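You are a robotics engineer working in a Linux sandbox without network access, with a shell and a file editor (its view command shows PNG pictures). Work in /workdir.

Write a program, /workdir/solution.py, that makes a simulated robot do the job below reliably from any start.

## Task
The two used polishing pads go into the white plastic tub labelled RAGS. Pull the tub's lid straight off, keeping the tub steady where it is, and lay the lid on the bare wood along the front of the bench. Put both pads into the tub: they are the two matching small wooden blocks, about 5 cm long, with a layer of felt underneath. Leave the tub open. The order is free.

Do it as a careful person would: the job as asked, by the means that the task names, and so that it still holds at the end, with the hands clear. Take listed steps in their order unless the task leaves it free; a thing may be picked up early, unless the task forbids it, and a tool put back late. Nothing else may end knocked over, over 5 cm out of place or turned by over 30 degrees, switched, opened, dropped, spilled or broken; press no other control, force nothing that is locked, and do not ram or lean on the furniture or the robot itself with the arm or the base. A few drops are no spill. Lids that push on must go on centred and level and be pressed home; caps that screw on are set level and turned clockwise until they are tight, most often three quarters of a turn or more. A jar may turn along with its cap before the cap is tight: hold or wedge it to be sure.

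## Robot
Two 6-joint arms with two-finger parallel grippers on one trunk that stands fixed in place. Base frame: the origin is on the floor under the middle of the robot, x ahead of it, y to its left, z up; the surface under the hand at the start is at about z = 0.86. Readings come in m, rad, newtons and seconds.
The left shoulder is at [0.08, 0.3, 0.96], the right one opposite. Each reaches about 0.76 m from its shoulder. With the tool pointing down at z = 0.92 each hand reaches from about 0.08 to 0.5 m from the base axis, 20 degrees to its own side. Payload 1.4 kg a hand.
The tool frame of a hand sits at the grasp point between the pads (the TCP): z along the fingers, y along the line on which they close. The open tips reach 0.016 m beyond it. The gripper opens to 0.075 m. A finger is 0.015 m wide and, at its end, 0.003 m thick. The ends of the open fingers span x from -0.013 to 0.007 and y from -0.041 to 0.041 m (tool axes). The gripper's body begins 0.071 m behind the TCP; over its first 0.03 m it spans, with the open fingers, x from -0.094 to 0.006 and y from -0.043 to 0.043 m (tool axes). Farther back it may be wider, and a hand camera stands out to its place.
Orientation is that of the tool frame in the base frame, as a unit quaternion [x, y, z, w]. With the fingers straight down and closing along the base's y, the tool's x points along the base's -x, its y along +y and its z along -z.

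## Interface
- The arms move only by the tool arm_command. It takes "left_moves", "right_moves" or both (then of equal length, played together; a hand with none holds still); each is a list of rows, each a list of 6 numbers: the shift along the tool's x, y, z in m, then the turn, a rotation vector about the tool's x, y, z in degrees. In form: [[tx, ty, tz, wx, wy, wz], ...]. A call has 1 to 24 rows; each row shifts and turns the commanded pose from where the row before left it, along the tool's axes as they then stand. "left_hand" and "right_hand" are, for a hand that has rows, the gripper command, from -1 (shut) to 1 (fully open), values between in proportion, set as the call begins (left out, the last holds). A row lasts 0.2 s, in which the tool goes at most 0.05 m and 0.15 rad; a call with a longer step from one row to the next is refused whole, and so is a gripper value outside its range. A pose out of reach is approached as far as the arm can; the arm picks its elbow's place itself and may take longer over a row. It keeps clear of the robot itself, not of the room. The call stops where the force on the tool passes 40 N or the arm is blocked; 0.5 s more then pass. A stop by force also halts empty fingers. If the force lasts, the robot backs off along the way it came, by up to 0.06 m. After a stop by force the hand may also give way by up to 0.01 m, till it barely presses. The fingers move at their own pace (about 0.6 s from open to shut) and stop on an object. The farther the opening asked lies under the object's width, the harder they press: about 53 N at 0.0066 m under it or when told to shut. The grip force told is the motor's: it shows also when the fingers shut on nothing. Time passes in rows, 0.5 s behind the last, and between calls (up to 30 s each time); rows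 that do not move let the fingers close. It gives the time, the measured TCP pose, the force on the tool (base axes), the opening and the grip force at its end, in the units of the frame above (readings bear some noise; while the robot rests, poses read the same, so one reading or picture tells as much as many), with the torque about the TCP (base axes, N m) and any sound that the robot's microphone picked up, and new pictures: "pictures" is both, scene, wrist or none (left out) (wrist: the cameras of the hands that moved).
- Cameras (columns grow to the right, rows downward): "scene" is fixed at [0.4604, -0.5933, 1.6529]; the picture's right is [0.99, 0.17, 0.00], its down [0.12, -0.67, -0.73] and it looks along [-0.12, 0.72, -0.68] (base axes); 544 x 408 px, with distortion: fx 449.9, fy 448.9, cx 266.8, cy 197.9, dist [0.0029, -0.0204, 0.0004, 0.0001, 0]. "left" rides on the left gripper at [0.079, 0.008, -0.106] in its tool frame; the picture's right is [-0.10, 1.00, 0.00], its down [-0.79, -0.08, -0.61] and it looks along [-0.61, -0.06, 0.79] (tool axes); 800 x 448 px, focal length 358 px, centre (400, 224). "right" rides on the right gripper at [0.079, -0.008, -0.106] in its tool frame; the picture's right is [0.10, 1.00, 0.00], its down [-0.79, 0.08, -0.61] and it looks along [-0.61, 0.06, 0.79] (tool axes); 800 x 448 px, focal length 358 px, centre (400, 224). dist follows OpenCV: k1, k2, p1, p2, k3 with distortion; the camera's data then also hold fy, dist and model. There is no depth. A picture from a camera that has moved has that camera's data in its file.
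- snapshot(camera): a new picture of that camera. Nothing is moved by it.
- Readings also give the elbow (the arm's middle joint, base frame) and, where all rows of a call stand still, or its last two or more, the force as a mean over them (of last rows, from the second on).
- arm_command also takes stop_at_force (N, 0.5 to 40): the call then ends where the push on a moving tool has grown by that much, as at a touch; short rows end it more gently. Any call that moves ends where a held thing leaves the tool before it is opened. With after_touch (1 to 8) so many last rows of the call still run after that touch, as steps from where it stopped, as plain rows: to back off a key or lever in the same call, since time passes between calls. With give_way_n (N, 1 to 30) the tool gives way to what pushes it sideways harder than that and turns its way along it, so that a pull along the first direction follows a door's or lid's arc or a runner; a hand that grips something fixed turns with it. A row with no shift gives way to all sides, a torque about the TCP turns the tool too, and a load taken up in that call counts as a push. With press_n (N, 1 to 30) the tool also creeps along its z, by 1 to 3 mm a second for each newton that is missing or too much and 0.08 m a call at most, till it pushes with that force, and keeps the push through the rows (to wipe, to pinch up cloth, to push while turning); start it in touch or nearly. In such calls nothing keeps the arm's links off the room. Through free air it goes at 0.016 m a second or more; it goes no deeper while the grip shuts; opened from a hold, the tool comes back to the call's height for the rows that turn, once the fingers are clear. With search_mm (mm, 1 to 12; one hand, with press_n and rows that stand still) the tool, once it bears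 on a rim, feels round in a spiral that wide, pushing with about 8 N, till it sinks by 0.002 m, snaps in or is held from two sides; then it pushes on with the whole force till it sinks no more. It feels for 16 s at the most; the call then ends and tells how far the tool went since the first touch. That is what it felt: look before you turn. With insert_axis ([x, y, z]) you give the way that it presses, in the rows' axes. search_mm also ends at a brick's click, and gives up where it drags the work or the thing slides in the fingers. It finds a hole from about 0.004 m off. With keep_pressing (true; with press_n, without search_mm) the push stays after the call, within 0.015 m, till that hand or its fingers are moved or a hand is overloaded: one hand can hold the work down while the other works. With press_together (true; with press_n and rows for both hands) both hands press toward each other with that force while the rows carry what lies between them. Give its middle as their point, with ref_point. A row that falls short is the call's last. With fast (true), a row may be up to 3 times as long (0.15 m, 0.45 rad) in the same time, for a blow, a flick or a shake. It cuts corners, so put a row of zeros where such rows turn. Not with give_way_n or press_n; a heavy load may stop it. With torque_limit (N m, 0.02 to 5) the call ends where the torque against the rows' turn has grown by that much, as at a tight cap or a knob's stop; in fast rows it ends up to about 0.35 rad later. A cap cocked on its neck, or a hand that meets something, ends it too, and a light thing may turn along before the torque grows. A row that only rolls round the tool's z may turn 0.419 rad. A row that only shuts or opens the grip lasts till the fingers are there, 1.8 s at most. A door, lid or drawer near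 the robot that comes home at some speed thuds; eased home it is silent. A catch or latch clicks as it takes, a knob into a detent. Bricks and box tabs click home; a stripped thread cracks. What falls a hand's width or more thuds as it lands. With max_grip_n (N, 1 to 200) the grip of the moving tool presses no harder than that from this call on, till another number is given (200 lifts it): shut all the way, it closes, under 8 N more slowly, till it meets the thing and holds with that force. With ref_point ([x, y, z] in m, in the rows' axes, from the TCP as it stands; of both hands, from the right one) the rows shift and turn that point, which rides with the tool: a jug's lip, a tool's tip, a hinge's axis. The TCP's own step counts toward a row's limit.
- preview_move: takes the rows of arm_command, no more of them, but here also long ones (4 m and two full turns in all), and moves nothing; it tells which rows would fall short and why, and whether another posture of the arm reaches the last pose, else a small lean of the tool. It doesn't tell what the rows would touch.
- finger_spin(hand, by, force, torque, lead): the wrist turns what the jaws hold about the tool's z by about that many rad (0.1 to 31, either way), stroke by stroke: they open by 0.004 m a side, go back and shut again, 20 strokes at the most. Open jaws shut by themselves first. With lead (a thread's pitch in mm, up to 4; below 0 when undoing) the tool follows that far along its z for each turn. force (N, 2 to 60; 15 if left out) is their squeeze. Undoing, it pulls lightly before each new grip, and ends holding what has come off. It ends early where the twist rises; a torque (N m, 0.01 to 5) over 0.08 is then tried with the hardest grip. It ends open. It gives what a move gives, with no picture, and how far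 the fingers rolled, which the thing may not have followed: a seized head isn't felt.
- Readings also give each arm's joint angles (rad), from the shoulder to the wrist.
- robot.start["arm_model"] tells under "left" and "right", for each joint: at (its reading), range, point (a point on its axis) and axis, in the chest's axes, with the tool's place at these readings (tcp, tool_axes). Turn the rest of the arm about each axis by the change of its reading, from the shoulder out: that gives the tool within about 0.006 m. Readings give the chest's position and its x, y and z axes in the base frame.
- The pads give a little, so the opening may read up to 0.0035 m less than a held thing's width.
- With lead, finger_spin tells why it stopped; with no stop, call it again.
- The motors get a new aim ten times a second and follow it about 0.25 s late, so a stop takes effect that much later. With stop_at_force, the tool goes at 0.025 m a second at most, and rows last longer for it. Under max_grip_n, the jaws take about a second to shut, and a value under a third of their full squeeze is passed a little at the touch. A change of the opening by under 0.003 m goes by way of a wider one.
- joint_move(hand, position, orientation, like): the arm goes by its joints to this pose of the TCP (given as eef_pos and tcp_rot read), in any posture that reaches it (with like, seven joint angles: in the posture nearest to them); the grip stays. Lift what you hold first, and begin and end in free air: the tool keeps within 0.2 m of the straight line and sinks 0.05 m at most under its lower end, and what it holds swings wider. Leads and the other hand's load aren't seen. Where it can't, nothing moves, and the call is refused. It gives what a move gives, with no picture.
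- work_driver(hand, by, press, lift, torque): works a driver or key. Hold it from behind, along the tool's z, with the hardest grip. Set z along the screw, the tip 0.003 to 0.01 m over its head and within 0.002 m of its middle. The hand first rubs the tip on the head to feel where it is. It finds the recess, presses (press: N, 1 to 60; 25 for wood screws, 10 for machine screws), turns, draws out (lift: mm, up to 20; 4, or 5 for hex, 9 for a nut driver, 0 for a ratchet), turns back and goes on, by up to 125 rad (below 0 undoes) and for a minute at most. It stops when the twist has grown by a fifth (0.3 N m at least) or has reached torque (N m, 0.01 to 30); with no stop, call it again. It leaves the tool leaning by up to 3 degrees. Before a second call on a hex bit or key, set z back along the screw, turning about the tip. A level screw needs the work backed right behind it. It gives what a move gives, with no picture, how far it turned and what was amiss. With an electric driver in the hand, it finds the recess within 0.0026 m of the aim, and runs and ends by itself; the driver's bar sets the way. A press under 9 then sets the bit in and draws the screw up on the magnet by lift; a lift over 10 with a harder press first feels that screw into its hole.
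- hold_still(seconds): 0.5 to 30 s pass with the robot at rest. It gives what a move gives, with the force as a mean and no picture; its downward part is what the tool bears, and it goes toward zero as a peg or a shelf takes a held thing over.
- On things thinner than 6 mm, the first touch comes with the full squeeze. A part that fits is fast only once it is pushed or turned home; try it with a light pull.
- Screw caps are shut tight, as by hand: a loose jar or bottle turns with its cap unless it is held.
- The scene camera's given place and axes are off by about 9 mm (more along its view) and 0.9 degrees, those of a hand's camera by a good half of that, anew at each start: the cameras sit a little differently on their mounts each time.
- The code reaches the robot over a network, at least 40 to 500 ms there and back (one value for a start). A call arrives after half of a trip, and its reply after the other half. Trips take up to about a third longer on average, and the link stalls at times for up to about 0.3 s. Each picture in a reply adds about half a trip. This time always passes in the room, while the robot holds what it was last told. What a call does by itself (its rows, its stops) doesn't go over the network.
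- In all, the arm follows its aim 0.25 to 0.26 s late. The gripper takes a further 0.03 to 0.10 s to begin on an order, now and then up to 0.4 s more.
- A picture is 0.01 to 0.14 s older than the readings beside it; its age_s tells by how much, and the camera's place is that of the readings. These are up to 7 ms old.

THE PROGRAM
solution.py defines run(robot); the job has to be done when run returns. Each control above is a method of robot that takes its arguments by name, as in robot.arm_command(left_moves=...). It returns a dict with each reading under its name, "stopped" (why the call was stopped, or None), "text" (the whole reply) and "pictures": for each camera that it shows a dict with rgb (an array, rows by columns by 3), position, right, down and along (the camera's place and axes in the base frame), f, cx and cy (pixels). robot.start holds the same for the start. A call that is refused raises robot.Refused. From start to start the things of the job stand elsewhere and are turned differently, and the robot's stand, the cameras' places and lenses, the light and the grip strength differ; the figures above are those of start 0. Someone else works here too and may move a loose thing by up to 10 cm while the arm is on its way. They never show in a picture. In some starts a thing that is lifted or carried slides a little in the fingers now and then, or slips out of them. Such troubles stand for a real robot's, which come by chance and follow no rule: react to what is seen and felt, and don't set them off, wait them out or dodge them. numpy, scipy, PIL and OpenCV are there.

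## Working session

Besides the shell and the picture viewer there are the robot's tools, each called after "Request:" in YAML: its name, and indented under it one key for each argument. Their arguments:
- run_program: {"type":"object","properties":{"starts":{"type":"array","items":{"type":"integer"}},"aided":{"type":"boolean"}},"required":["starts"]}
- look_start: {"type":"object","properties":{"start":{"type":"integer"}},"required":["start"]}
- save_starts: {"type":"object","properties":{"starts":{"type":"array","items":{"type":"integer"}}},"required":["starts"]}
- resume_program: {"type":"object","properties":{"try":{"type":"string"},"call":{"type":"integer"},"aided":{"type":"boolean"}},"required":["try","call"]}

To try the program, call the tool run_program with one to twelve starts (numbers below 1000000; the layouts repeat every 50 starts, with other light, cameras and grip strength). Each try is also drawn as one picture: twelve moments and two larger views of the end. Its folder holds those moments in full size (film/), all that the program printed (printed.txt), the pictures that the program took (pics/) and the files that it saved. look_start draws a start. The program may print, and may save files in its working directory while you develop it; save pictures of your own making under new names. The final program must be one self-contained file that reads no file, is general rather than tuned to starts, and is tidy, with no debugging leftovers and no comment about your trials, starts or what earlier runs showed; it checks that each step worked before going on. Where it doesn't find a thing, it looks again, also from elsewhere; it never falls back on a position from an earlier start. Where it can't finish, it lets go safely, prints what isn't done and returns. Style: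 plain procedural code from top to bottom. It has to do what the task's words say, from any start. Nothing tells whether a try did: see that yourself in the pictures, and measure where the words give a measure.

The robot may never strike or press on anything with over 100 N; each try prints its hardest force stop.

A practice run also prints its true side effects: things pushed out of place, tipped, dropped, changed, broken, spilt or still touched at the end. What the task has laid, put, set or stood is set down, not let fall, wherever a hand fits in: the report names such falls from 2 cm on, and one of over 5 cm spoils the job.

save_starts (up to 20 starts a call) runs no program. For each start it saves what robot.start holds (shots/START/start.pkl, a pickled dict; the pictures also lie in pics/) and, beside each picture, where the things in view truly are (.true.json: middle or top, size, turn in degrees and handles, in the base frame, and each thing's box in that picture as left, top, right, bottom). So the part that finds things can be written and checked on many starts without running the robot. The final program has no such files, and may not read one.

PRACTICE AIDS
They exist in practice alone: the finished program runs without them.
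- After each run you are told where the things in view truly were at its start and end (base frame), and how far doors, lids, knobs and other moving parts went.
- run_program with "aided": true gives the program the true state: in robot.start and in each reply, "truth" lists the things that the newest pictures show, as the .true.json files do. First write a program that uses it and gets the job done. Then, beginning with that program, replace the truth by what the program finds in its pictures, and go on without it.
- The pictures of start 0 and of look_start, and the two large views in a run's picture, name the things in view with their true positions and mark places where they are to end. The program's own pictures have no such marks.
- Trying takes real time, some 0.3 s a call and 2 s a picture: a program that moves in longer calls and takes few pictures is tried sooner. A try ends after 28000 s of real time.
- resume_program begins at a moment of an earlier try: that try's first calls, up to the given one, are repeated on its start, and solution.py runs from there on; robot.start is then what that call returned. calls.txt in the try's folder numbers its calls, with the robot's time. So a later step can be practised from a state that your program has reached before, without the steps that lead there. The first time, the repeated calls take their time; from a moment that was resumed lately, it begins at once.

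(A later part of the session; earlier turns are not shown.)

```bash
cd /workdir; ls; ls runs | tail -30; cmp solution.py dev/final_v3.py && echo same; cat src/f_job*.py
```

```text
__pycache__
dev
m.png
m0.png
m1.png
pics
runs
shots
solution.py
src
start0
tab.py
088_start5
088_start8
089_start10
089_start19
089_start21
089_start9
090_start10
090_start19
090_start21
090_start9
091_start240
091_start241
091_start242
091_start243
091_start244
091_start245
091_start246
091_start247
091_start248
091_start249
092_start204
092_start212
092_start215
092_start217
092_start222
092_start224
092_start225
092_start226
092_start233
092_start238
same


# ---------------------------------------------------------------- the lid


def let_go(s, hand, opening):
    """Open the fingers; if they are empty they stay shut, so as not to catch on anything."""
    s.held, s.load[hand] = None, ()
    if opening_of(s, hand) > EMPTY_OPENING:
        set_grip(s, hand, opening)


def take_hold(s, hand, name, width, open_to, force=FULL_GRIP):
    """Shut the fingers on a thing of that width; anything else is let go again."""
    set_grip(s, hand, 0, force=force)
    if abs(opening_of(s, hand) + 0.001 - width) > 0.003 + 0.06 * width:
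        let_go(s, hand, open_to)
        raise Setback(f"the {hand} hand did not get hold of the {name}")
    s.held = SimpleNamespace(hand=hand, name=name, width=width, taken_at=true_pose(s, hand))


def check_hold(s):
    """Make sure that the held thing is still between the fingers."""
    held = s.held
    if opening_of(s, held.hand) < EMPTY_OPENING:
        s.held, s.load[held.hand] = None, ()
        raise Setback(f"the {held.name} has slipped out of the {held.hand} hand")


def brace_tub(s, plan):
    """Bring both hands up to opposite walls and let their cameras measure where they stand."""
    for hand, hold in plan.holds.items():
        forget_error(s, hand)
        travel(s, hand, *off_wall(s, hold, STAND_OFF), rest=2, openings={hand: BRACE_OPENING})
    edges, least = (open_tub_edges, ASKEW_SCORE) if s.lid_loose else (shut_tub_edges, TUB_SCORE)
    expected = s.tub
    offset = sight_tub(s, SIDE, edges, 0.054, least)
    if length(offset) > 0.045 and not missed_at(s, expected):
        s.misses.append(expected)  # if the scene camera shows it there once more, that camera is off
        raise Setback("the tub is not where it was expected")
    shift_scene(s, offset)
    settle(s, {hand: off_wall(s, hold, 0.06) for hand, hold in plan.holds.items()}, tries=2)
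    sight_tub(s, SIDE, edges, 0.018, least, again=True)
    for hand, (shift, _) in s.error.items():  # a loose lid can pass for the rim, so the heights seen first are kept
        shift[2] = plan.height_errors.setdefault(hand, shift[2])


def squeeze(s, plan, rests, force):
    """Press the tub between the hands, and a little down onto the bench; both must stay where they are."""
    press(s, rests, {plan.hand: force * plan.inward, OTHER[plan.hand]: -force * (plan.inward + 0.25 * UP)})
    if max(length(tool_pose(s, hand)[0] - arm_pose(hand, q)[0]) for hand, q in rests.items()) > 0.012:
        raise Setback("the fingers are sliding on the tub's walls")


def feel_wall(s, hand, face):
    """Correct where a hand is taken to be by the wall that its fingertips touch."""
    inward, half = wall(s, face)
    tips = place(*true_pose(s, hand), finger_points(opening_of(s, hand))[:4])
    shift, twist = s.error[hand]
    s.error[hand] = shift - (half + ((tips - on_bench(s.tub)) @ inward).max()) * inward, twist


def spread_fingers(s, plan):
    """Spread the prising fingers step by step till the lid pops, which also tells how high they truly are."""
    hand = plan.hand
    for opening in SPREADS:
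        set_grip(s, hand, opening, rest=1)
        if s.lid_loose:
            top = true_pose(s, hand)[0][2] + opening_of(s, hand) / 2 + FINGERTIP
            plan.height_errors[hand] += np.clip(top, RIM - 0.001, RIM + 0.005) - top
            s.error[hand][0][2] = plan.height_errors[hand]
            return


def loosen_lid(s, plan):
    """Steady the tub between the hands and spread one pair of fingers under the brim till the lid pops.

    These fingers point a little upward, so that the lower one holds the wall down while the upper one lifts.
    They begin low, since a finger that met the lid's edge would push it flush and leave no brim to lift.
    """
    holds = dict(plan.holds)
    for force, pitch, lower in PRISING_TRIES:
        holds[plan.hand] = repitched(plan.holds[plan.hand], pitch)._replace(height=PRISING_HEIGHT - lower)
        for distance, tries, near in ((0.009, 3, 0.0015), (0, 2, 0.0025)):
            settle(s, {hand: off_wall(s, hold, distance) for hand, hold in holds.items()}, tries=tries, near=near)
        rests = {hand: posture(s, hand) for hand in SIDE}
        try:
            squeeze(s, plan, rests, 4)
            if not s.lid_loose:
                squeeze(s, plan, rests, force)
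                spread_fingers(s, plan)
            if s.lid_loose:  # a lid that is only just out of its seat snaps back
                set_grip(s, plan.hand, opening_of(s, plan.hand) + 0.007, rest=1)
            squeeze(s, plan, rests, 2)
            for hand, hold in holds.items():
                feel_wall(s, hand, hold.face)
        finally:
            press(s, rests, {hand: np.zeros(3) for hand in SIDE})
        if s.lid_loose:
            return
        shift_hand(s, plan.hand, -0.008 * plan.inward, rest=0)
        set_grip(s, plan.hand, BRACE_OPENING, rest=1)
    raise Setback("the lid has not come loose")


def push_lid_back(s, plan):
    """Slide a lid that lies askew on the tub toward the hand that is to take it, till its far edge is flush.

    That hand still steadies the tub. The other comes out from under the lid and pushes till it bears on the wall.
    """
    hand = OTHER[plan.hand]
    p, R = off_wall(s, plan.holds[hand], 0)
    rise = RIM + 0.002 - BACKING_HEIGHT
    for out, up in ((0.06, 0), (0.06, rise), (0.01, rise), (-0.005, rise), (0.06, rise), (0.06, 0), (0.008, 0), (0, 0)):
        settle(s, {hand: (p + out * plan.inward + up * UP, R)}, tries=2, near=0.0025)


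def fork_lid(s, plan, distances, rise=0.0):
    """Bring the level, open fingers round the lid's edge, by these distances from the wall; returns their hold."""
    hand = plan.hand
    hold = repitched(plan.holds[hand], 0)._replace(height=RIM + LID_THICKNESS / 2 + rise)
    glide(s, {hand: aim_at(s, hand, *off_wall(s, hold, distances[0]))}, openings={hand: FORK_OPENING})
    for distance in distances[1:]:
        settle(s, {hand: off_wall(s, hold, distance)}, tries=2)
    return hold


def lid_juts_out(s, plan):
    """Feel whether a lid that has fallen back onto the tub juts out far enough for a deep grip."""
    fork_lid(s, plan, (0.055, 0.04, 0.015))
    set_grip(s, plan.hand, 0, force=GENTLE_GRIP)
    felt = opening_of(s, plan.hand) > EMPTY_OPENING
    set_grip(s, plan.hand, FORK_OPENING)
    return felt


def draw_lid(s, plan):
    """Raise the lid a little by its narrow brim and rest it on the rim nearer to the hand, for a deeper grip."""
    fork_lid(s, plan, (0.02, 0.01, -0.0015), rise=0.003)  # the prised edge stands a little proud
    take_hold(s, plan.hand, "lid", LID_THICKNESS, FORK_OPENING, GENTLE_GRIP)
    p, R = s.held.taken_at
    try:
        for draw in (0, LID_DRAW):
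            if not s.lid_loose:
                raise Setback("the lid has snapped shut again")
            settle(s, {plan.hand: (p - draw * plan.inward + 0.006 * UP, R)}, 0.005, tries=2, near=0.003)
            check_hold(s)
    finally:
        let_go(s, plan.hand, FORK_OPENING)


def lift_lid(s, plan):
    """Pull the lid straight up and take the steadying hand away; the lid goes back down if the tub comes with it."""
    hand, other = plan.hand, OTHER[plan.hand]
    hold = fork_lid(s, plan, (0.02, 0.014, 0.0045))
    take_hold(s, hand, "lid", LID_THICKNESS, FORK_OPENING)
    p, R = s.held.taken_at
    s.load[hand] = lid_spheres(s.tub - LID_DRAW * plan.inward, p, R)
    s.lid_grip = spin(2, -s.tub[2] - hold.face * np.pi / 2) @ hold.R, hold.face, hold.shift
    settle(s, {hand: (p + 0.04 * UP, R)}, tries=2, near=0.007)
    check_hold(s)
    if tub_came_along(s, hand):
        s.lid_loose = False
        settle(s, {hand: (p, R)}, tries=2)
        let_go(s, hand, FORK_OPENING)
        raise Setback("the lid has snapped shut again")
    settle(s, {other: off_wall(s, plan.holds[other], 0.06)}, tries=1)


def lay_lid(s):
    """Carry the lid to the bare wood, set its far edge down, lower its near edge and slip the finger out."""
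    hand = s.held.hand
    park(s, OTHER[hand])
    level, face, shift = s.lid_grip
    spot = plan_lay(s, hand, level, face, shift)
    far_down, near_down, finger_out = lay_poses(spot, level, LID_HALF[face % 2], shift)
    forget_error(s, hand)
    travel(s, hand, far_down[0] + 0.035 * UP, far_down[1], step=0.025)
    check_hold(s)
    s.lid_off = True
    settle(s, {hand: (far_down[0] - 0.005 * UP, far_down[1])}, tries=1)
    let_go(s, hand, FORK_OPENING)
    for p, R in (near_down, finger_out, (finger_out[0] - 0.05 * finger_out[1][:, 2], finger_out[1])):
        glide(s, {hand: aim_at(s, hand, p, R)}, 0.008)


def take_off_lid(s):
    """Loosen the lid, lift it and lay it down; one that falls back onto the tub is pushed straight and taken again."""
    askew = s.lid_loose
    plan = s.brace = s.brace if askew else plan_brace(s)
    hand = plan.hand
    s.spent.append(hand)
    brace_tub(s, plan)
    for last_try in (False, True):
        loosen_lid(s, plan)
        set_grip(s, hand, BRACE_OPENING, rest=1)
        if askew:
            push_lid_back(s, plan)
        shift_hand(s, hand, -(0.05 if askew else 0.02) * plan.inward, 0.007, rest=0)
        try:
            if not (askew and lid_juts_out(s, plan)):
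                draw_lid(s, plan)
            lift_lid(s, plan)
            break
        except Setback as trouble:
            if last_try or opening_of(s, hand) > EMPTY_OPENING:
                raise
            print(f"Setback: {trouble}.")
        askew, s.held, s.load[hand] = True, None, ()
        shift_hand(s, hand, -0.05 * plan.inward, rest=0, openings={hand: BRACE_OPENING})
        settle(s, {hand: off_wall(s, plan.holds[hand], 0.06)}, tries=2)
    lay_lid(s)


# ---------------------------------------------------------------- the pads


def pick_pad(s, pad):
    """Take a pad with the hand that can best bring it to the tub."""
    grasps = [plan_grasp(s, hand, pad) for hand in SIDE]
    grasp = min(grasps, key=lambda g: g.cost + plan_release(s, g.hand, g.load, g.width).cost)
    hand = grasp.hand
    park(s, OTHER[hand])
    s.misses.append(pad)
    forget_error(s, hand)
    for _ in range(3):
        travel(s, hand, *pad_view_pose(s, pad, grasp), rest=2, openings={hand: FULL_OPENING})
        expected, earlier = pad, grasp
        pad = sight_pad(s, hand, pad, 0.07)
        grasp = plan_grasp(s, hand, pad)
        if length((pad - expected)[:2]) < 0.045 and length(turn_vector(grasp.R.T @ earlier.R)) < 0.5:
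            break
    settle(s, {hand: (grasp.p - 0.05 * grasp.R[:, 2], grasp.R)}, 0.015, tries=2, near=0.005)
    pad = sight_pad(s, hand, pad, 0)
    grasp = plan_grasp(s, hand, pad, grasp)
    s.pads = other_pads(s, pad)
    settle(s, {hand: (grasp.p - 0.035 * grasp.R[:, 2], grasp.R)}, tries=1, near=0.003)
    settle(s, {hand: (grasp.p, grasp.R)}, tries=2, near=0.003)
    take_hold(s, hand, "pad", grasp.width, FULL_OPENING)
    s.load[hand] = grasp.load
    s.misses.pop()
    glide(s, {hand: aim_at(s, hand, grasp.lifted, grasp.R)}, 0.015)
    check_hold(s)


def stow_pad(s):
    """Lower the held pad into the tub as far as the hand fits, and let go."""
    hand, width = s.held.hand, s.held.width
    forget_error(s, hand)
    release = plan_release(s, hand, s.load[hand], width)
    travel(s, hand, *tub_view_pose(s, hand, release.azimuth), rest=2)
    check_hold(s)
    sight_tub(s, [hand], open_tub_edges, 0.036)
    release = plan_release(s, hand, s.load[hand], width)
    travel(s, hand, release.above, release.R, step=0.02)
    settle(s, {hand: (release.above, release.R)}, tries=2, near=0.003)
    check_hold(s)
    settle(s, {hand: (release.p, release.R)}, tries=1)
    check_hold(s)
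    miss = true_pose(s, hand)[0] - release.p
    if length(miss[:2]) > 0.012 or miss[2] > 0.015:
        raise Setback("the pad did not get into the tub's mouth")
    s.stowed += 1
    let_go(s, hand, width + 0.012)
    glide(s, {hand: aim_at(s, hand, release.above, release.R)}, 0.015)


# ---------------------------------------------------------------- the job


def wake(robot):
    """The state of the job as it begins."""
    s = SimpleNamespace(robot=robot, reading=robot.start, adrift=set(), held=None,
                        views=[], rival_fits={}, scene_shift=np.zeros(3), strip=None, tub=None, tub_edges=None,
                        brace=None, spent=[], lid=None, lid_grip=None, lid_loose=False, lid_off=False,
                        pads=[], misses=[], stowed=0)
    s.aim = {hand: tool_pose(s, hand) for hand in SIDE}
    s.error = {hand: (np.zeros(3), np.eye(3)) for hand in SIDE}
    s.sag = {hand: np.zeros(6) for hand in SIDE}
    s.load = {hand: () for hand in SIDE}
    s.mount = {hand: find_mount(s, hand) for hand in SIDE}
    return s


def work_on(s):
    """Look at how things stand and do the next part of the job; tells whether there was one."""
    if s.held:
        set_grip(s, s.held.hand, 0)
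        check_hold(s)
    look_for_tub(s)
    if s.held:
        (lay_lid if s.held.name == "lid" else stow_pad)(s)
        return True
    look_over_bench(s)
    if any(pad[0] < s.strip + STRIP_DEPTH / 2 and not missed_at(s, pad) for pad in s.pads):
        s.stowed = min(s.stowed, 1)
    if not s.lid_off:
        take_off_lid(s)
    elif s.pads and s.stowed < 2:
        pick_pad(s, s.pads[0])
        stow_pad(s)
    else:
        return False
    return True


def put_back(s):
    """Set the held thing down where it was taken, or failing that leave it low over the bench."""
    hand, (p, R) = s.held.hand, s.held.taken_at
    with suppress(Setback):
        back_off(s, hand)
        travel(s, hand, p + 0.04 * UP, R, step=0.02)
        glide(s, {hand: aim_at(s, hand, p + 0.003 * UP, R)})
    let_go(s, hand, s.held.width + 0.02)


def run(robot):
    """Do the job part by part, looking anew after each setback, and end with the hands drawn back."""
    s = wake(robot)
    find_tub(s, take_view(s, "scene"))
    with suppress(Setback):
        glide(s, {hand: (s.aim[hand][0] + 0.025 * UP, s.aim[hand][1]) for hand in SIDE}, rest=0)
    troubles = []
    for _ in range(20):
        try:
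            if not work_on(s):
                break
        except Setback as trouble:
            print(f"Setback: {trouble}.")
            troubles.append(str(trouble))
            if troubles.count(str(trouble)) > 3:
                break
    if s.held:
        with suppress(Setback):
            put_back(s)
    for hand in SIDE:
        with suppress(Setback):
            park(s, hand)
    if not s.lid_off:
        print("Not done: the lid has not been taken off and laid down.")
    elif s.lid is None or abs(s.lid[0] - s.strip) > STRIP_DEPTH / 2 - LID_HALF[1]:
        print("Not done for certain: the lid is off, but it has not been seen lying wholly on the bare wood.")
    if s.stowed < 2:
        print(f"Not done: only {s.stowed} of the two pads are known to be in the tub.")
```

```bash
cd /workdir; for n in 215 226 217 222; do echo "== $n"; cat runs/092_start$n/printed.txt; ls runs/092_start$n; done; cat dev/z_log.py; cat dev/z_high.py; cat dev/build.sh; cat dev/pops.py
```

```text
== 215
Setback: stopped in row 3 (right hand): the held thing left the tool; the commanded pose is now the measured one.
Setback: the right hand did not get hold of the lid.
Setback: the right hand did not get hold of the lid.
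Setback: the right hand did not get hold of the lid.
Setback: the right hand did not get hold of the lid.
Setback: the right hand did not get hold of the lid.
Setback: the right hand did not get hold of the lid.
Setback: the right hand did not get hold of the lid.
Not done: the lid has not been taken off and laid down.
Not done: only 0 of the two pads are known to be in the tub.
calls.txt
film
film.png
pics
printed.txt
solution.py
== 226
Setback: the right hand did not get hold of the lid.
calls.txt
film
film.png
pics
printed.txt
solution.py
== 217
Setback: the right hand did not get hold of the lid.
calls.txt
film
film.png
pics
printed.txt
solution.py
== 222
Setback: the right hand did not get hold of the lid.
Setback: the left camera does not show the pad where it was expected.
calls.txt
film
film.png
pics
printed.txt
solution.py


# ======== development add-on
import pickle, time, traceback
from PIL import Image
np.set_printoptions(precision=3, suppress=True, linewidth=200)
D = SimpleNamespace(n=0, calls=0, truth={}, s=None, depth=0, t=0)
def log(*a):
    with open("log.txt", "a") as f: print(f"[{D.calls} t={D.t:.0f}]", *a, file=f)
def _truth(r):
    for t in r.get("truth") or []: D.truth[t["name"]] = t
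def T(name):
    t = D.truth.get(name)
    return None if t is None else np.r_[t["centre"][:2], np.radians(t["yaw"])]
def things():
    return " ".join(f"{k[-7:]}:{D.truth[k]['centre']}y{D.truth[k]['yaw']:.0f}t{D.truth[k]['tilt']}" for k in ("white tub", "white tub lid", "felt oil pad", "felt wax pad") if k in D.truth)
class Proxy:
    def __init__(self, robot): self.r = robot; self.start = robot.start; self.Refused = robot.Refused; _truth(robot.start)
    def snapshot(self, camera):
        r = self.r.snapshot(camera=camera); D.calls += 1; _truth(r); D.pic = r["pictures"][camera]; D.snap = {k: v for k, v in r.items() if k != "pictures"}; return r
    def arm_command(self, **kw):
        r = self.r.arm_command(**kw); D.calls += 1; D.t = r["t"]
        if "out of reach" in r["text"]: log("   !", [l for l in r["text"].splitlines() if "out of reach" in l])
        if r["stopped"] or r.get("heard"): log("   !", r["stopped"], r.get("heard"))
        return r
    def joint_move(self, **kw):
        r = self.r.joint_move(**kw); D.calls += 1; D.t = r["t"]; log("  rebase", kw["hand"], r["stopped"]); return r
    def __getattr__(self, k): return getattr(self.r, k)
def state(s):
    return {k: v for k, v in vars(s).items() if k not in ("robot", "scene", "reading", "views", "tub_edges", "brace")} | {"reading": {k: v for k, v in s.reading.items() if k != "pictures"}}
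_take_view = take_view
def take_view(s, camera, target=None):
    v = _take_view(s, camera, target); D.n += 1
    pickle.dump(dict(pic=D.pic, camera=camera, target=target, s=state(s), truth=dict(D.truth), snap=D.snap, stage=D.stage), open(f"v{D.n:02d}.pkl", "wb"))
    D.view = v
    return v
_sight = sight
def sight(s, hand, view, edges, guesses, *a, **k):
    t0 = time.process_time(); score, rel = _sight(s, hand, view, edges, guesses, *a, **k)
    here = seen_place(s, hand, rel); M = rel[1] @ tool_pose(s, hand)[1].T
    names = ["felt oil pad", "felt wax pad"] if edges is pad_edges else ["white tub"]
    tr = min([T(n) for n in names if T(n) is not None] or [here], key=lambda t: length((t - here)[:2]))
    log(f"  v{D.n:02d} sight {hand} {edges.__name__} score {score:.2f} h {rel[0][2]:.3f} at {here} vs truth {((here - tr)[:2] * 1000).round()} {np.degrees(wrap(here[2] - tr[2], np.pi)):.0f}deg dz {(rel[0][2] + BENCH - tool_pose(s, hand)[0][2]) * 1000:.1f} tilt {np.degrees(np.arccos(M[2, 2])):.1f} ({time.process_time() - t0:.1f}s)")
    im = D.pic["rgb"].copy(); m = view.hidden > 0; im[m] = (im[m] * 0.7 + [0, 0, 50]).astype(np.uint8)
    cam = rel[0] + rel[1] @ s.mount[hand][0], rel[1] @ s.mount[hand][1]
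    for u in project(view, edges(cam[0])[0], cam): cv2.circle(im, tuple(int(round(v)) for v in np.clip(u, -999, 9999)), 1, (0, 255, 0), -1)
    Image.fromarray(im).save(f"v{D.n:02d}.png")
    return score, rel
D.stage = ""
def traced(name, look):
    f = globals()[name]
    def g(s, *a, **k):
        log(name, *[x for x in a if isinstance(x, (str, float))]); D.stage = name
        pickle.dump((state(s), [x for x in a if isinstance(x, np.ndarray)]), open(f"s{D.calls}_{name}.pkl", "wb"))
        try:
            return f(s, *a, **k)
        except Setback as e:
            log("  SETBACK in", name, e); raise
        finally:
            if look and AIDED: s.robot.snapshot(camera="scene"); log("  after", name, things(), "w", [round(opening_of(s, h), 4) for h in SIDE])
    globals()[name] = g
for _n, _l in (("look_for_tub", 0), ("look_over_bench", 0), ("brace_tub", 1), ("loosen_lid", 1), ("push_lid_back", 1), ("lid_juts_out", 0), ("pinch_lid", 0), ("lift_lid", 1), ("draw_lid", 1), ("lay_lid", 1), ("pick_pad", 1), ("stow_pad", 1)):
    if _n in globals(): traced(_n, _l)
_plan_brace = plan_brace
def plan_brace(s):
    P = _plan_brace(s)
    log("  plan", f"{P.cost:.2f}", P.hand, {h: (round(np.degrees(wrap(s.tub[2] + f * np.pi / 2))), "skew", round(np.degrees(np.arcsin(np.cross(wall(s, f)[0], R[:, 2])[2]))), "pitch", float(round(-R[2, 2], 2)), "roll", round(R[2, 1]), "shift", float(round(sh, 3)), "half", float(wall(s, f)[1])) for h, (f, R, sh, _) in P.holds.items()})
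    return P
_press = press
def press(s, rests, forces, *a, **k):
    _press(s, rests, forces, *a, **k)
    log("  press", {h: ((tool_pose(s, h)[0] + tool_pose(s, h)[1] @ TIP - arm_pose(h, rests[h])[0] - arm_pose(h, rests[h])[1] @ TIP) * 1000).round(1) for h in rests}, {h: np.round(s.reading[h + "_wrist_force"]) for h in rests})
_set_grip = set_grip
def set_grip(s, hand, opening, *a, **k):
    _set_grip(s, hand, opening, *a, **k)
    log("  grip", hand, round(opening, 3), "->", opening_of(s, hand), s.reading[hand + "_grip_force"], "true tcp", true_pose(s, hand)[0].round(4))
_plan_lay = plan_lay
def plan_lay(s, *a):
    spot = _plan_lay(s, *a); log("  lay at", spot, "strip", round(s.strip, 3)); return spot
_find_pads = find_pads
def find_pads(s, view, places, least):
    D.fits = None; pads = _find_pads(s, view, places, least)
    tr = [T(n) for n in ("felt oil pad", "felt wax pad") if T(n) is not None]
    def err(p):
        e = min([np.r_[(p - t)[:2] * 1000, np.degrees(wrap(p[2] - t[2], np.pi))].round() for t in tr] or [np.full(3, 999)], key=lambda e: length(e[:2]))
        return e if length(e[:2]) < 45 else f"FALSE{p.round(2)}"
    log(f"  v{D.n:02d} pads {len(pads)}:", *[f"{a:.2f}{err(b)}" for a, b in (D.fits or [])[:4]])
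    return pads
_search = search
def search(view, edges, *a, **k):
    D.fits = _search(view, edges, *a, **k)
    if edges is not pad_edges and D.fits: log(f"  v{D.n:02d} search", edges.__name__, [round(float(a), 2) for a, b in D.fits[:3]], D.fits[0][1])
    return D.fits
_play = play
def play(s, paths, rest=1, openings=None, **k):
    before = {h: (arm_angles(h, *s.aim[h]), posture(s, h)) for h in SIDE}
    _play(s, paths, rest, openings, **k)
    with open("moves.txt", "a") as f:
        for h in SIDE:
            print(D.calls, D.stage or "-", h, len(paths[h][0]) if h in paths else 0, rest, *np.r_[before[h][0], before[h][1], arm_angles(h, *s.aim[h]), posture(s, h)].round(5), file=f)
_settle = settle
def settle(s, goals, *a, **k):
    n = D.calls; _settle(s, goals, *a, **k)
    log("  settle", D.calls - n, {h: ((true_pose(s, h)[0] - g[0]) * 1000).round() for h, g in goals.items()})
_plan_grasp = plan_grasp
def plan_grasp(s, hand, *a):
    g = _plan_grasp(s, hand, *a); log("  grasp", hand, f"cost {g.cost:.2f} az {g.azimuth:.2f} pitch {g.pitch:.2f} w {g.width}"); return g
_plan_release = plan_release
def plan_release(s, hand, *a):
    g = _plan_release(s, hand, *a); log("  release", hand, f"cost {g.cost:.2f} depth {g.above[2] - g.p[2] - 0.055:.3f} pitch {-np.arcsin(g.R[2, 2]):.2f}"); return g
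_run = run
def run(robot):
    global AIDED
    AIDED = "truth" in robot.start
    try:
        _run(Proxy(robot))
    except Exception:
        log(traceback.format_exc()); print("CRASH", traceback.format_exc()[-400:])
    log("end", things())
_take_hold = take_hold
def take_hold(s, hand, name, *a, **k):
    _take_hold(s, hand, name, *a, **k)
    if name == "pad" and AIDED:
        s.robot.snapshot(camera=hand); Image.fromarray(D.pic["rgb"]).save(f"g{D.calls}.png"); log("  held", things())
# fault injection: the prising hand's height is misjudged in the first bracing; stops once the lid is laid
HEIGHT_FAULT = 0.0
_brace_tub = brace_tub
def brace_tub(s, plan):
    _brace_tub(s, plan)
    if len(s.spent) == 1:
        plan.height_errors[plan.hand] += HEIGHT_FAULT; s.error[plan.hand][0][2] += HEIGHT_FAULT; log("  INJECTED", HEIGHT_FAULT)
_work_on = work_on
def work_on(s):
    return False if s.lid_off else _work_on(s)
#!/bin/bash
cd /workdir; cat src/[a-y]_*.py "$@" > solution.py; python3 -c "import ast;ast.parse(open('solution.py').read())"; wc -l solution.py
import glob,re,os,sys,numpy as np
pat=sys.argv[1] if len(sys.argv)>1 else 'runs/0[4-7]*_start*'
rows=[]
for d in sorted(glob.glob(pat)):
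    f=d+'/log.txt'
    if not os.path.exists(f): continue
    L=open(f).read().splitlines(); prev=None; n=0
    for i,l in enumerate(L):
        m=re.search(r'grip \w+ ([\d.]+) -> ([\d.]+) \S+ true tcp \[(.*)\]',l)
        if m:
            z=float(m.group(3).split()[2]); top=(z+float(m.group(2))/2+0.004-1.01)*1000
            if m.group(1)=='0.011': n+=1; prev=None
            if 'pop' in L[i-1] and '!' in L[i-1]:
                rows.append((d[5:],n,float(m.group(1)),round(top,1),None if prev is None else round(prev,1))); break
            prev=top
print(len(rows))
for w in sorted({r[2] for r in rows}):
    t=sorted(r[3] for r in rows if r[2]==w); p=sorted(r[4] for r in rows if r[2]==w and r[4] is not None)
    print(w,len(t),'top at pop',t); print('     before',p)
print([r for r in rows if r[1]>1])
```

```bash
cd /workdir; cat src/a_geometry.py src/b_motion.py
```

```text
"""Open the RAGS tub, lay its lid on the bare wood and put the two polishing pads into it.

The tub is wider than a gripper opens, so both hands steady it by pressing on opposite walls.
One of them eases the lid up from under its brim, takes it by its edge and lifts it off.
Things are found by fitting their outlines to pictures; the same fits tell where the soft arms truly are.
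The state of the job is kept in one namespace, s. Lengths are in m, angles in rad and forces in N.
"""
from collections import namedtuple
from contextlib import suppress
from itertools import chain
from types import SimpleNamespace

import cv2
import numpy as np
from scipy.spatial.transform import Rotation

UP = np.array([0.0, 0.0, 1.0])
BENCH = 0.86
STRIP_DEPTH = 0.24
NEAREST_STRIP = 0.44
TUB_HALF = np.array([0.064, 0.047])
TUB_HEIGHT = 0.15
RIM = BENCH + TUB_HEIGHT
LID_HALF = np.array([0.068, 0.050])
LID_THICKNESS = 0.007
PAD_SIZE = np.array([0.052, 0.032, 0.028])
TUB_SCORE = 0.38
ASKEW_SCORE = 0.32
LID_SCORE = 0.55
PAD_SCORE = 0.28

SIDE = {"left": 1, "right": -1}
OTHER = {"left": "right", "right": "left"}
FULL_OPENING = 0.075
EMPTY_OPENING = 0.0026
FULL_GRIP = 200
FINGER_POINTS = 28
FINGERTIP = 0.003
TIP = np.array([0.002, 0.0, 0.0155])
WRIST_TO_TCP = np.array([0.044, 0.0, 0.1663])
LINKS = np.array([0.264, 0.2523, 0.074])
ELBOW_BEND = 0.2404
JOINT_LOW = np.array([-2.5, -1.536, ELBOW_BEND + 0.2, -1.536, -1.536, -2.06])
JOINT_HIGH = np.array([2.5, 2.06, 3.05, 1.536, 1.536, 2.06])
JOINT_STIFFNESS = np.array([80.0, 80.0, 80.0, 10.0, 10.0, 10.0])
JOINT_TORQUE = np.array([12.0, 12.0, 12.0, 1.9, 2.3, 2.0])


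class Setback(Exception):
    """A step did not work out; the message says what was seen or felt."""


# ---------------------------------------------------------------- geometry


def spin(axis, angle):
    """Rotation matrices about a coordinate axis (0, 1 or 2) for an array of angles."""
    angle = np.asarray(angle, float)
    i, j = (axis + 1) % 3, (axis + 2) % 3
    R = np.zeros(angle.shape + (3, 3))
    R[..., axis, axis] = 1
    R[..., i, i] = R[..., j, j] = np.cos(angle)
    R[..., j, i] = np.sin(angle)
    R[..., i, j] = -np.sin(angle)
    return R


def turn(vector):
    return Rotation.from_rotvec(vector).as_matrix()


def turn_vector(R):
    return Rotation.from_matrix(R).as_rotvec()


def heading(angle):
    return spin(2, angle)[..., 0]


def wrap(angle, period=2 * np.pi):
    return (angle + period / 2) % period - period / 2


def length(v):
    return np.linalg.norm(v, axis=-1)


def combinations(*values):
    return [v.ravel() for v in np.meshgrid(*values, indexing="ij")]


def attitude(azimuth, pitch, roll=0.0):
    """Tool axes with the fingers toward azimuth, pitch below level; at roll 0 the camera is underneath."""
    return spin(2, azimuth) @ spin(1, np.pi / 2 + pitch) @ spin(2, roll)


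def place(p, R, points):
    """Points given in the frames (p, R), in base axes; p and R may be batches."""
    return p[..., None, :] + points @ np.swapaxes(R, -1, -2)


def on_bench(thing, height=0.0):
    """The point above a thing that stands at (x, y, yaw)."""
    return np.array([thing[0], thing[1], BENCH]) + np.multiply.outer(height, UP)


def outside(points, thing, half, corner):
    """Signed distance, seen from above, to a rounded rectangle at (x, y, yaw)."""
    d = np.abs((points - on_bench(thing)) @ spin(2, thing[2])[:, :2]) - half + corner
    return length(np.maximum(d, 0)) + np.minimum(d.max(-1), 0) - corner


# ---------------------------------------------------------------- arm model


def arm_pose(hand, q):
    """TCP position, tool axes and the places of shoulder, elbow and both wrist joints."""
    base = spin(2, q[..., 0])
    pitch = np.cumsum(q[..., 1:4], -1) - [0, ELBOW_BEND, 0]
    links = np.stack([np.sin(pitch), 0 * pitch, np.cos(pitch)], -1) * LINKS[:, None]
    joints = np.concatenate([0 * links[..., :1, :], np.cumsum(links, -2)], -2) + [0.02, 0, 0]
    joints = place(np.array([0.06, 0.3 * SIDE[hand], 0.96]), base, joints)
    R = base @ spin(1, pitch[..., 2]) @ spin(0, q[..., 4]) @ spin(2, q[..., 5])
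    return joints[..., 3, :] + R @ WRIST_TO_TCP, R, joints


def arm_angles(hand, p, R):
    """Joint angles for a tool pose; a pose out of reach gives a straight elbow."""
    wrist = p - R @ WRIST_TO_TCP - [0.06, 0.3 * SIDE[hand], 0.96]
    azimuth = np.arctan2(wrist[..., 1], wrist[..., 0])
    M = spin(2, -azimuth) @ R
    pitch = np.arctan2(M[..., 0, 2], M[..., 2, 2]) % (2 * np.pi)
    r = length(wrist[..., :2]) - 0.02 - LINKS[2] * np.sin(pitch)
    z = wrist[..., 2] - LINKS[2] * np.cos(pitch)
    a, b = LINKS[:2]
    bend = np.arccos(np.clip((r * r + z * z - a * a - b * b) / (2 * a * b), -1, 1))
    shoulder = np.arctan2(r, z) - np.arctan2(b * np.sin(bend), a + b * np.cos(bend))
    elbow = bend + ELBOW_BEND
    swing = -np.arcsin(np.clip(M[..., 1, 2], -1, 1))
    roll = np.arctan2(M[..., 1, 0], M[..., 1, 1])
    return np.stack([azimuth, shoulder, elbow, pitch - shoulder - elbow, swing, roll], -1)


def slack(q):
    """How far, in rad, a posture is from a joint limit or a straight elbow."""
    return np.minimum(q - JOINT_LOW, JOINT_HIGH - q).min(-1)


def in_range(q):
    """The nearest postures that keep all joints off their limits."""
    return np.clip(q, JOINT_LOW + 0.03, JOINT_HIGH - 0.03)


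def reachable(hand, p, R):
    """This tool pose or, near the joints' limits, one that is leant about the fingertips as little as it must be."""
    leans = np.column_stack(combinations(*[np.linspace(-0.3, 0.3, 13)] * 3))
    leant = turn(leans) @ R
    q = arm_angles(hand, p + (R - leant) @ TIP, leant)
    return arm_pose(hand, in_range(q[np.argmin(length(leans) + 5 * np.maximum(0.09 - slack(q), 0))]))[:2]


def stiction(hand, q):
    """By how much, in rad, friction holds each joint back; in the shoulder it grows with the arm's reach."""
    joints = arm_pose(hand, q)[2]
    return np.array([0.004, 0.027 * (length((joints[3] - joints[0])[:2]) + 0.04), 0.0065, 0.0045, 0.0055, 0.004])


def joint_torques(hand, q, force):
    """The joint torques with which the fingertips exert a force."""
    p, R, joints = arm_pose(hand, q)
    side = spin(2, q[..., 0])[..., 1]
    swing = (R @ spin(2, -q[..., 5]))[..., 0]
    axes = np.stack([0 * side + UP, side, side, side, swing, R[..., 2]], -2)
    pivots = joints[..., [0, 0, 1, 2, 3, 3], :]
    pivots[..., 0, :] = [0.06, 0.3 * SIDE[hand], 0.96]
    levers = (p + R @ TIP)[..., None, :] - pivots
    return (np.cross(axes, levers) * np.asarray(force)[..., None, :]).sum(-1)


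def finger_points(opening):
    """Points along the edges of both fingers, tip first, in tool axes."""
    back = np.array([0.0, 0.012, 0.024, 0.036, 0.052, 0.07, 0.086])
    thickness = np.interp(back, [0, 0.028, 0.051, 0.086], [0.003, 0.007, 0.016, 0.027])
    flare = np.interp(back, [0, 0.015, 0.037, 0.086], [-0.004, -0.017, -0.031, -0.09])
    edges = [(0 * back + 0.008, thickness), (flare, thickness / 2)]
    points = np.array([np.column_stack([x, s * (opening / 2 + y), TIP[2] - back]) for x, y in edges for s in (1, -1)])
    return points.transpose(1, 0, 2).reshape(-1, 3)


def arm_spheres(hand, q, opening, load=()):
    """Centres and radii of spheres that cover the fingers, the hand, its load and the arm."""
    p, R, joints = arm_pose(hand, q)
    body = [[x, y, -0.086, 0.016] for x in (-0.08, -0.044, -0.008) for y in (-0.03, 0.03)]
    body += [[-0.044, 0, -0.125, 0.04], [0.03, 0, -0.12, 0.014], [0.079, 0, -0.112, 0.02]]
    fingers = finger_points(opening)
    tool = np.vstack([np.column_stack([fingers, 0 * fingers[:, 0]]), body, np.reshape(load, (-1, 4))])
    shares = np.array([[0.5, 0.5, 0, 0], [0, 1, 0, 0], [0, 0.75, 0.25, 0], [0, 0.5, 0.5, 0],
                       [0, 0.25, 0.75, 0], [0, 0, 1, 0], [0, 0, 0, 1]])
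    motor = joints[..., 3:, :] - 0.055 * (R @ spin(2, -q[..., 5]))[..., None, :, 0]
    centres = np.concatenate([place(p, R, tool[:, :3]), shares @ joints, motor], -2)
    return centres, np.r_[tool[:, 3], 0.04, 0.06, 0.045, 0.04, 0.04, 0.048, 0.042, 0.045]


def room_gap(s, centres, radii):
    """Distance of each sphere from the bench, the things on the mat and the robot's own stand."""
    x, y, z = np.moveaxis(centres, -1, 0)
    mat = (s.strip or NEAREST_STRIP) + STRIP_DEPTH / 2
    gaps = [z - BENCH,
            np.hypot(np.maximum(mat + 0.02 - x, 0), np.maximum(z - BENCH - 0.035, 0)),
            np.hypot(np.maximum(mat + 0.11 - x, 0), np.maximum(z - BENCH - 0.11, 0)),
            np.hypot(x, y) - 0.06]
    return np.min(gaps, 0) - radii


def tub_gap(s, centres, radii, hollow=False):
    """Distance of each sphere from the tub; when hollow, from its wall alone."""
    aside = outside(centres, s.tub, TUB_HALF + (0 if hollow else 0.004), 0.018)
    above = centres[..., 2] - RIM - (0 if hollow else LID_THICKNESS)
    aside = np.abs(aside) if hollow else aside
    return np.hypot(np.maximum(aside, 0), np.maximum(above, 0)) + np.minimum(np.maximum(aside, above), 0) - radii


def pads_gap(pads, centres, radii):
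    """Distance of each sphere from the given pads."""
    above = np.maximum(centres[..., 2] - BENCH - PAD_SIZE[2], 0)
    gaps = [np.hypot(np.maximum(outside(centres, pad, PAD_SIZE[:2] / 2, 0), 0), above) for pad in pads]
    return np.min(gaps + [1 + above], 0) - radii


# ---------------------------------------------------------------- moving


def tool_pose(s, hand):
    return np.array(s.reading[hand + "_eef_pos"]), Rotation.from_quat(s.reading[hand + "_tcp_rot"]).as_matrix()


def posture(s, hand):
    return arm_angles(hand, *tool_pose(s, hand))


def opening_of(s, hand):
    return s.reading[hand + "_gripper_width"]


def true_pose(s, hand):
    """The tool's pose, corrected by what the hand's camera last saw."""
    p, R = tool_pose(s, hand)
    return p + s.error[hand][0], s.error[hand][1] @ R


def as_read(s, hand, p, R):
    """What the readings show when the tool truly is at this pose."""
    return p - s.error[hand][0], s.error[hand][1].T @ R


def aim_at(s, hand, p, R):
    """The pose to command so that the tool truly gets to this one, as nearly as the arm can."""
    return reachable(hand, *as_read(s, hand, p, R))


def listen(s, reply):
    """Follow the lid by ear: it pops as it comes out of its seat, and snaps if it goes home again."""
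    heard = str(reply.get("heard") or "")
    if "pop" in heard or "snap" in heard:
        s.lid_loose = heard.rfind("pop") > heard.rfind("snap")
    return reply


def lose_track(s, hands):
    """After a move that was cut short, a hand's command is known only to lie near its readings."""
    for hand in hands:
        s.aim[hand] = tool_pose(s, hand)
        s.adrift.add(hand)


def play(s, paths, rest=1, openings=None, **limits):
    """Command each hand through its poses, one a row; a stop is a setback."""
    rows = {}
    for hand, (p, R) in paths.items():
        p, R = np.vstack([s.aim[hand][0], p]), np.concatenate([[s.aim[hand][1]], R])
        back = np.swapaxes(R[:-1], 1, 2)
        shifts = (back @ np.diff(p, axis=0)[..., None])[..., 0]
        rows[hand] = np.hstack([shifts, np.degrees(turn_vector(back @ R[1:]))]).tolist() + [[0.0] * 6] * rest
    grips = {hand + "_hand": 2 * opening / FULL_OPENING - 1 for hand, opening in (openings or {}).items()}
    for first in range(0, max(map(len, rows.values())), 24):
        try:
            moves = {hand + "_moves": r[first:first + 24] for hand, r in rows.items()}
            s.reading = listen(s, s.robot.arm_command(**moves, **grips, **limits))
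            trouble = s.reading["stopped"] or ("out of reach" in s.reading["text"] and "a pose was out of reach")
        except s.robot.Refused as refusal:
            trouble = f"a move was refused: {refusal}"
        if trouble:
            lose_track(s, paths)
            raise Setback(trouble)
    s.aim.update({hand: (p[-1], R[-1]) for hand, (p, R) in paths.items()})


def glide(s, goals, step=0.01, **options):
    """Take the commands of the hands in straight lines to their goals, given as the readings show them."""
    goals = {hand: arm_pose(hand, in_range(arm_angles(hand, *pose)))[:2] for hand, pose in goals.items()}
    turns = {hand: turn_vector(s.aim[hand][1].T @ R) for hand, (p, R) in goals.items()}
    rows = max(max(length(p - s.aim[hand][0]) / step, length(turns[hand]) / 0.08) for hand, (p, R) in goals.items())
    shares = np.linspace(0, 1, int(rows) + 2)[1:, None]
    play(s, {hand: (s.aim[hand][0] + shares * (p - s.aim[hand][0]), s.aim[hand][1] @ turn(shares * turns[hand]))
             for hand, (p, R) in goals.items()}, **options)


def shift_hand(s, hand, vector, step=0.01, **options):
    glide(s, {hand: (s.aim[hand][0] + vector, s.aim[hand][1])}, step, **options)


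def set_grip(s, hand, opening, rest=3, force=FULL_GRIP):
    shift_hand(s, hand, np.zeros(3), rest=rest, openings={hand: opening}, max_grip_n=force)


def settle(s, goals, step=0.008, tries=3, near=0.0015):
    """Bring the hands to true poses, leading each joint's command by what its sag and friction hold back."""
    for _ in range(tries):
        aims, before = {}, {}
        for hand, pose in goals.items():
            p, R = aim_at(s, hand, *pose)
            here, axes = tool_pose(s, hand)
            if length(p - here) > near or length(turn_vector(axes.T @ R)) > 0.02:
                wanted, before[hand] = arm_angles(hand, p, R), posture(s, hand)
                lag = np.clip(arm_angles(hand, *s.aim[hand]) - before[hand], -0.05, 0.05)
                way, friction = wanted - before[hand], stiction(hand, wanted)
                s.sag[hand] = np.clip(s.sag[hand], lag - friction, lag + friction)
                lead = np.where(np.abs(way) < 0.0015, lag, s.sag[hand] + np.sign(way) * friction)
                aims[hand] = arm_pose(hand, wanted + lead)[:2]
        if not aims:
            return
        glide(s, aims, step)
        for hand, q in before.items():
            moved, lag = posture(s, hand) - q, arm_angles(hand, *s.aim[hand]) - posture(s, hand)
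            s.sag[hand] = np.where(np.abs(moved) > 0.004, lag - np.sign(moved) * stiction(hand, q), s.sag[hand])


def press(s, rests, forces):
    """Command the hands so far past the postures in which they rest that they push with these forces."""
    paths = {}
    for hand, q in rests.items():
        loaded = in_range(q + joint_torques(hand, q, forces[hand]) / JOINT_STIFFNESS)
        paths[hand] = arm_pose(hand, np.linspace(arm_angles(hand, *s.aim[hand]), loaded, 6)[1:])[:2]
    play(s, paths)


def clearance(s, hand, q):
    """How much of the room that it needs an arm has in these postures: 1 or more is enough."""
    centres, radii = arm_spheres(hand, q, opening_of(s, hand), s.load[hand])
    centres = centres + s.error[hand][0]
    others, other_radii = arm_spheres(OTHER[hand], posture(s, OTHER[hand]), opening_of(s, OTHER[hand]))
    near = slice(FINGER_POINTS - 4, None)
    between = length(centres[..., ::2, None, :] - others[near]) - radii[::2, None] - other_radii[near]
    gaps = [room_gap(s, centres, radii).min(-1) / 0.035, pads_gap(s.pads, centres, radii).min(-1) / 0.03,
            between.min((-1, -2)) / 0.04, slack(q) / 0.1]
    if s.tub is not None:
        gaps.append(tub_gap(s, centres, radii).min(-1) / 0.055)
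    if len(s.load[hand]):
        carried = centres[..., -8 - len(s.load[hand]):-8, 0].mean(-1)
        gaps.append((carried - s.strip + STRIP_DEPTH / 2) / 0.06)
    return np.min(gaps, 0)


def route(s, hand, first, last):
    """The shortest chain of postures from first to last that keeps as clear as its ends allow."""
    needed = np.minimum(clearance(s, hand, np.array([first, last])) - 0.05, 1)
    shares = np.linspace(0, 1, 25)
    wanted = np.minimum(np.minimum(needed[0] + 3 * shares, needed[1] + 3 * (1 - shares)), 1)
    spread = np.array([0.3, 0.35, 0.35, 0.4, 0.3, 0.3])
    nudges = np.random.default_rng(0).normal(size=(300, 6)) * spread * np.linspace(0, 1.6, 300)[:, None]
    best = -np.inf, None
    for middle in in_range((first + last) / 2 + nudges):
        postures = np.vstack([np.linspace(first, middle, 13)[:-1], np.linspace(middle, last, 13)])
        spare = (clearance(s, hand, postures) - wanted).min()
        if spare > best[0]:
            best = spare, middle
        if spare >= 0:
            break
    if best[0] < -0.5:
        raise Setback(f"the {hand} arm has no clear way to its goal")
    return [first, best[1], last]


def joint_path(hand, postures, step):
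    """Tool poses along a chain of postures, evenly paced and at most step apart."""
    dense = np.vstack([np.linspace(a, b, 60) for a, b in zip(postures, postures[1:])])
    p, R, _ = arm_pose(hand, dense)
    turning = np.maximum(length(turn_vector(np.swapaxes(R[:-1], 1, 2) @ R[1:])), np.abs(np.diff(dense, axis=0)).max(1))
    pace = np.r_[0, np.cumsum(np.maximum(length(np.diff(p, axis=0)) / step, turning / 0.12))]
    marks = np.linspace(0, pace[-1], int(pace[-1]) + 2)[1:]
    return arm_pose(hand, np.column_stack([np.interp(marks, pace, angles) for angles in dense.T]))[:2]


def travel(s, hand, p, R, step=0.035, **options):
    """Move a hand through free air to a true pose."""
    postures = route(s, hand, arm_angles(hand, *s.aim[hand]), arm_angles(hand, *aim_at(s, hand, p, R)))
    play(s, {hand: joint_path(hand, postures, step)}, **options)
    if length(tool_pose(s, hand)[0] - s.aim[hand][0]) > 0.035:
        lose_track(s, [hand])
        raise Setback(f"the {hand} hand did not get to where it was sent")


def back_off(s, hand):
    """Take a hand that is close to something a short straight way into the open."""
    p, R = tool_pose(s, hand)
    here = true_pose(s, hand)[0]
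    if length(s.aim[hand][0] - p) > 0.018:  # it bears on something, which it would drag along
        press(s, {hand: posture(s, hand)}, {hand: np.zeros(3)})
    if s.tub is not None and outside(here, s.tub, TUB_HALF - 0.012, 0.01) < 0 and here[2] < RIM + 0.04:
        shift_hand(s, hand, (RIM + 0.05 - here[2]) * UP, rest=0)
    elif (room := clearance(s, hand, posture(s, hand))) < 0.7:
        ways = np.vstack([-R[:, 2], np.column_stack(combinations([-1, 0, 0.5], [-1, 0, 1], [0.2, 1, 3]))])
        ways = 0.06 * ways / length(ways)[:, None]
        lines = p + ways[:, None] * np.array([0.1, 0.2, 0.4, 0.7, 1])[:, None]
        postures = arm_angles(hand, lines, np.broadcast_to(R, lines.shape + (3,)))
        gains = np.minimum(clearance(s, hand, postures), 1.2) - room
        merit = gains.sum(1) + 10 * np.minimum(gains, 0).sum(1) + 5 * ways @ [-1, SIDE[hand], 0]
        shift_hand(s, hand, ways[merit.argmax()], step=0.015, rest=0)


def forget_error(s, hand):
    """Keep only the part of a hand's error that changes little with its posture: its height and its lean."""
    shift, twist = s.error[hand]
    s.error[hand] = np.clip(shift * UP, -0.015, 0.015), turn(np.clip(turn_vector(twist) * [1, 1, 0], -0.1, 0.1))


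def park(s, hand):
    """Draw a hand back from the bench, out of the scene camera's way."""
    back_off(s, hand)
    forget_error(s, hand)
    p, R = np.array([0.25, 0.43 * SIDE[hand], 1.06]), attitude(0.5 * SIDE[hand], 0.95)
    if length(s.aim[hand][0] - p) > 0.03:
        travel(s, hand, p, R)
    if hand in s.adrift:
        s.adrift.remove(hand)
        with suppress(s.robot.Refused):
            goal = {"position": p.tolist(), "orientation": Rotation.from_matrix(R).as_quat().tolist()}
            s.reading = listen(s, s.robot.joint_move(hand=hand, like=s.reading[hand + "_joint angles"], **goal))
            s.aim[hand] = p, R
```

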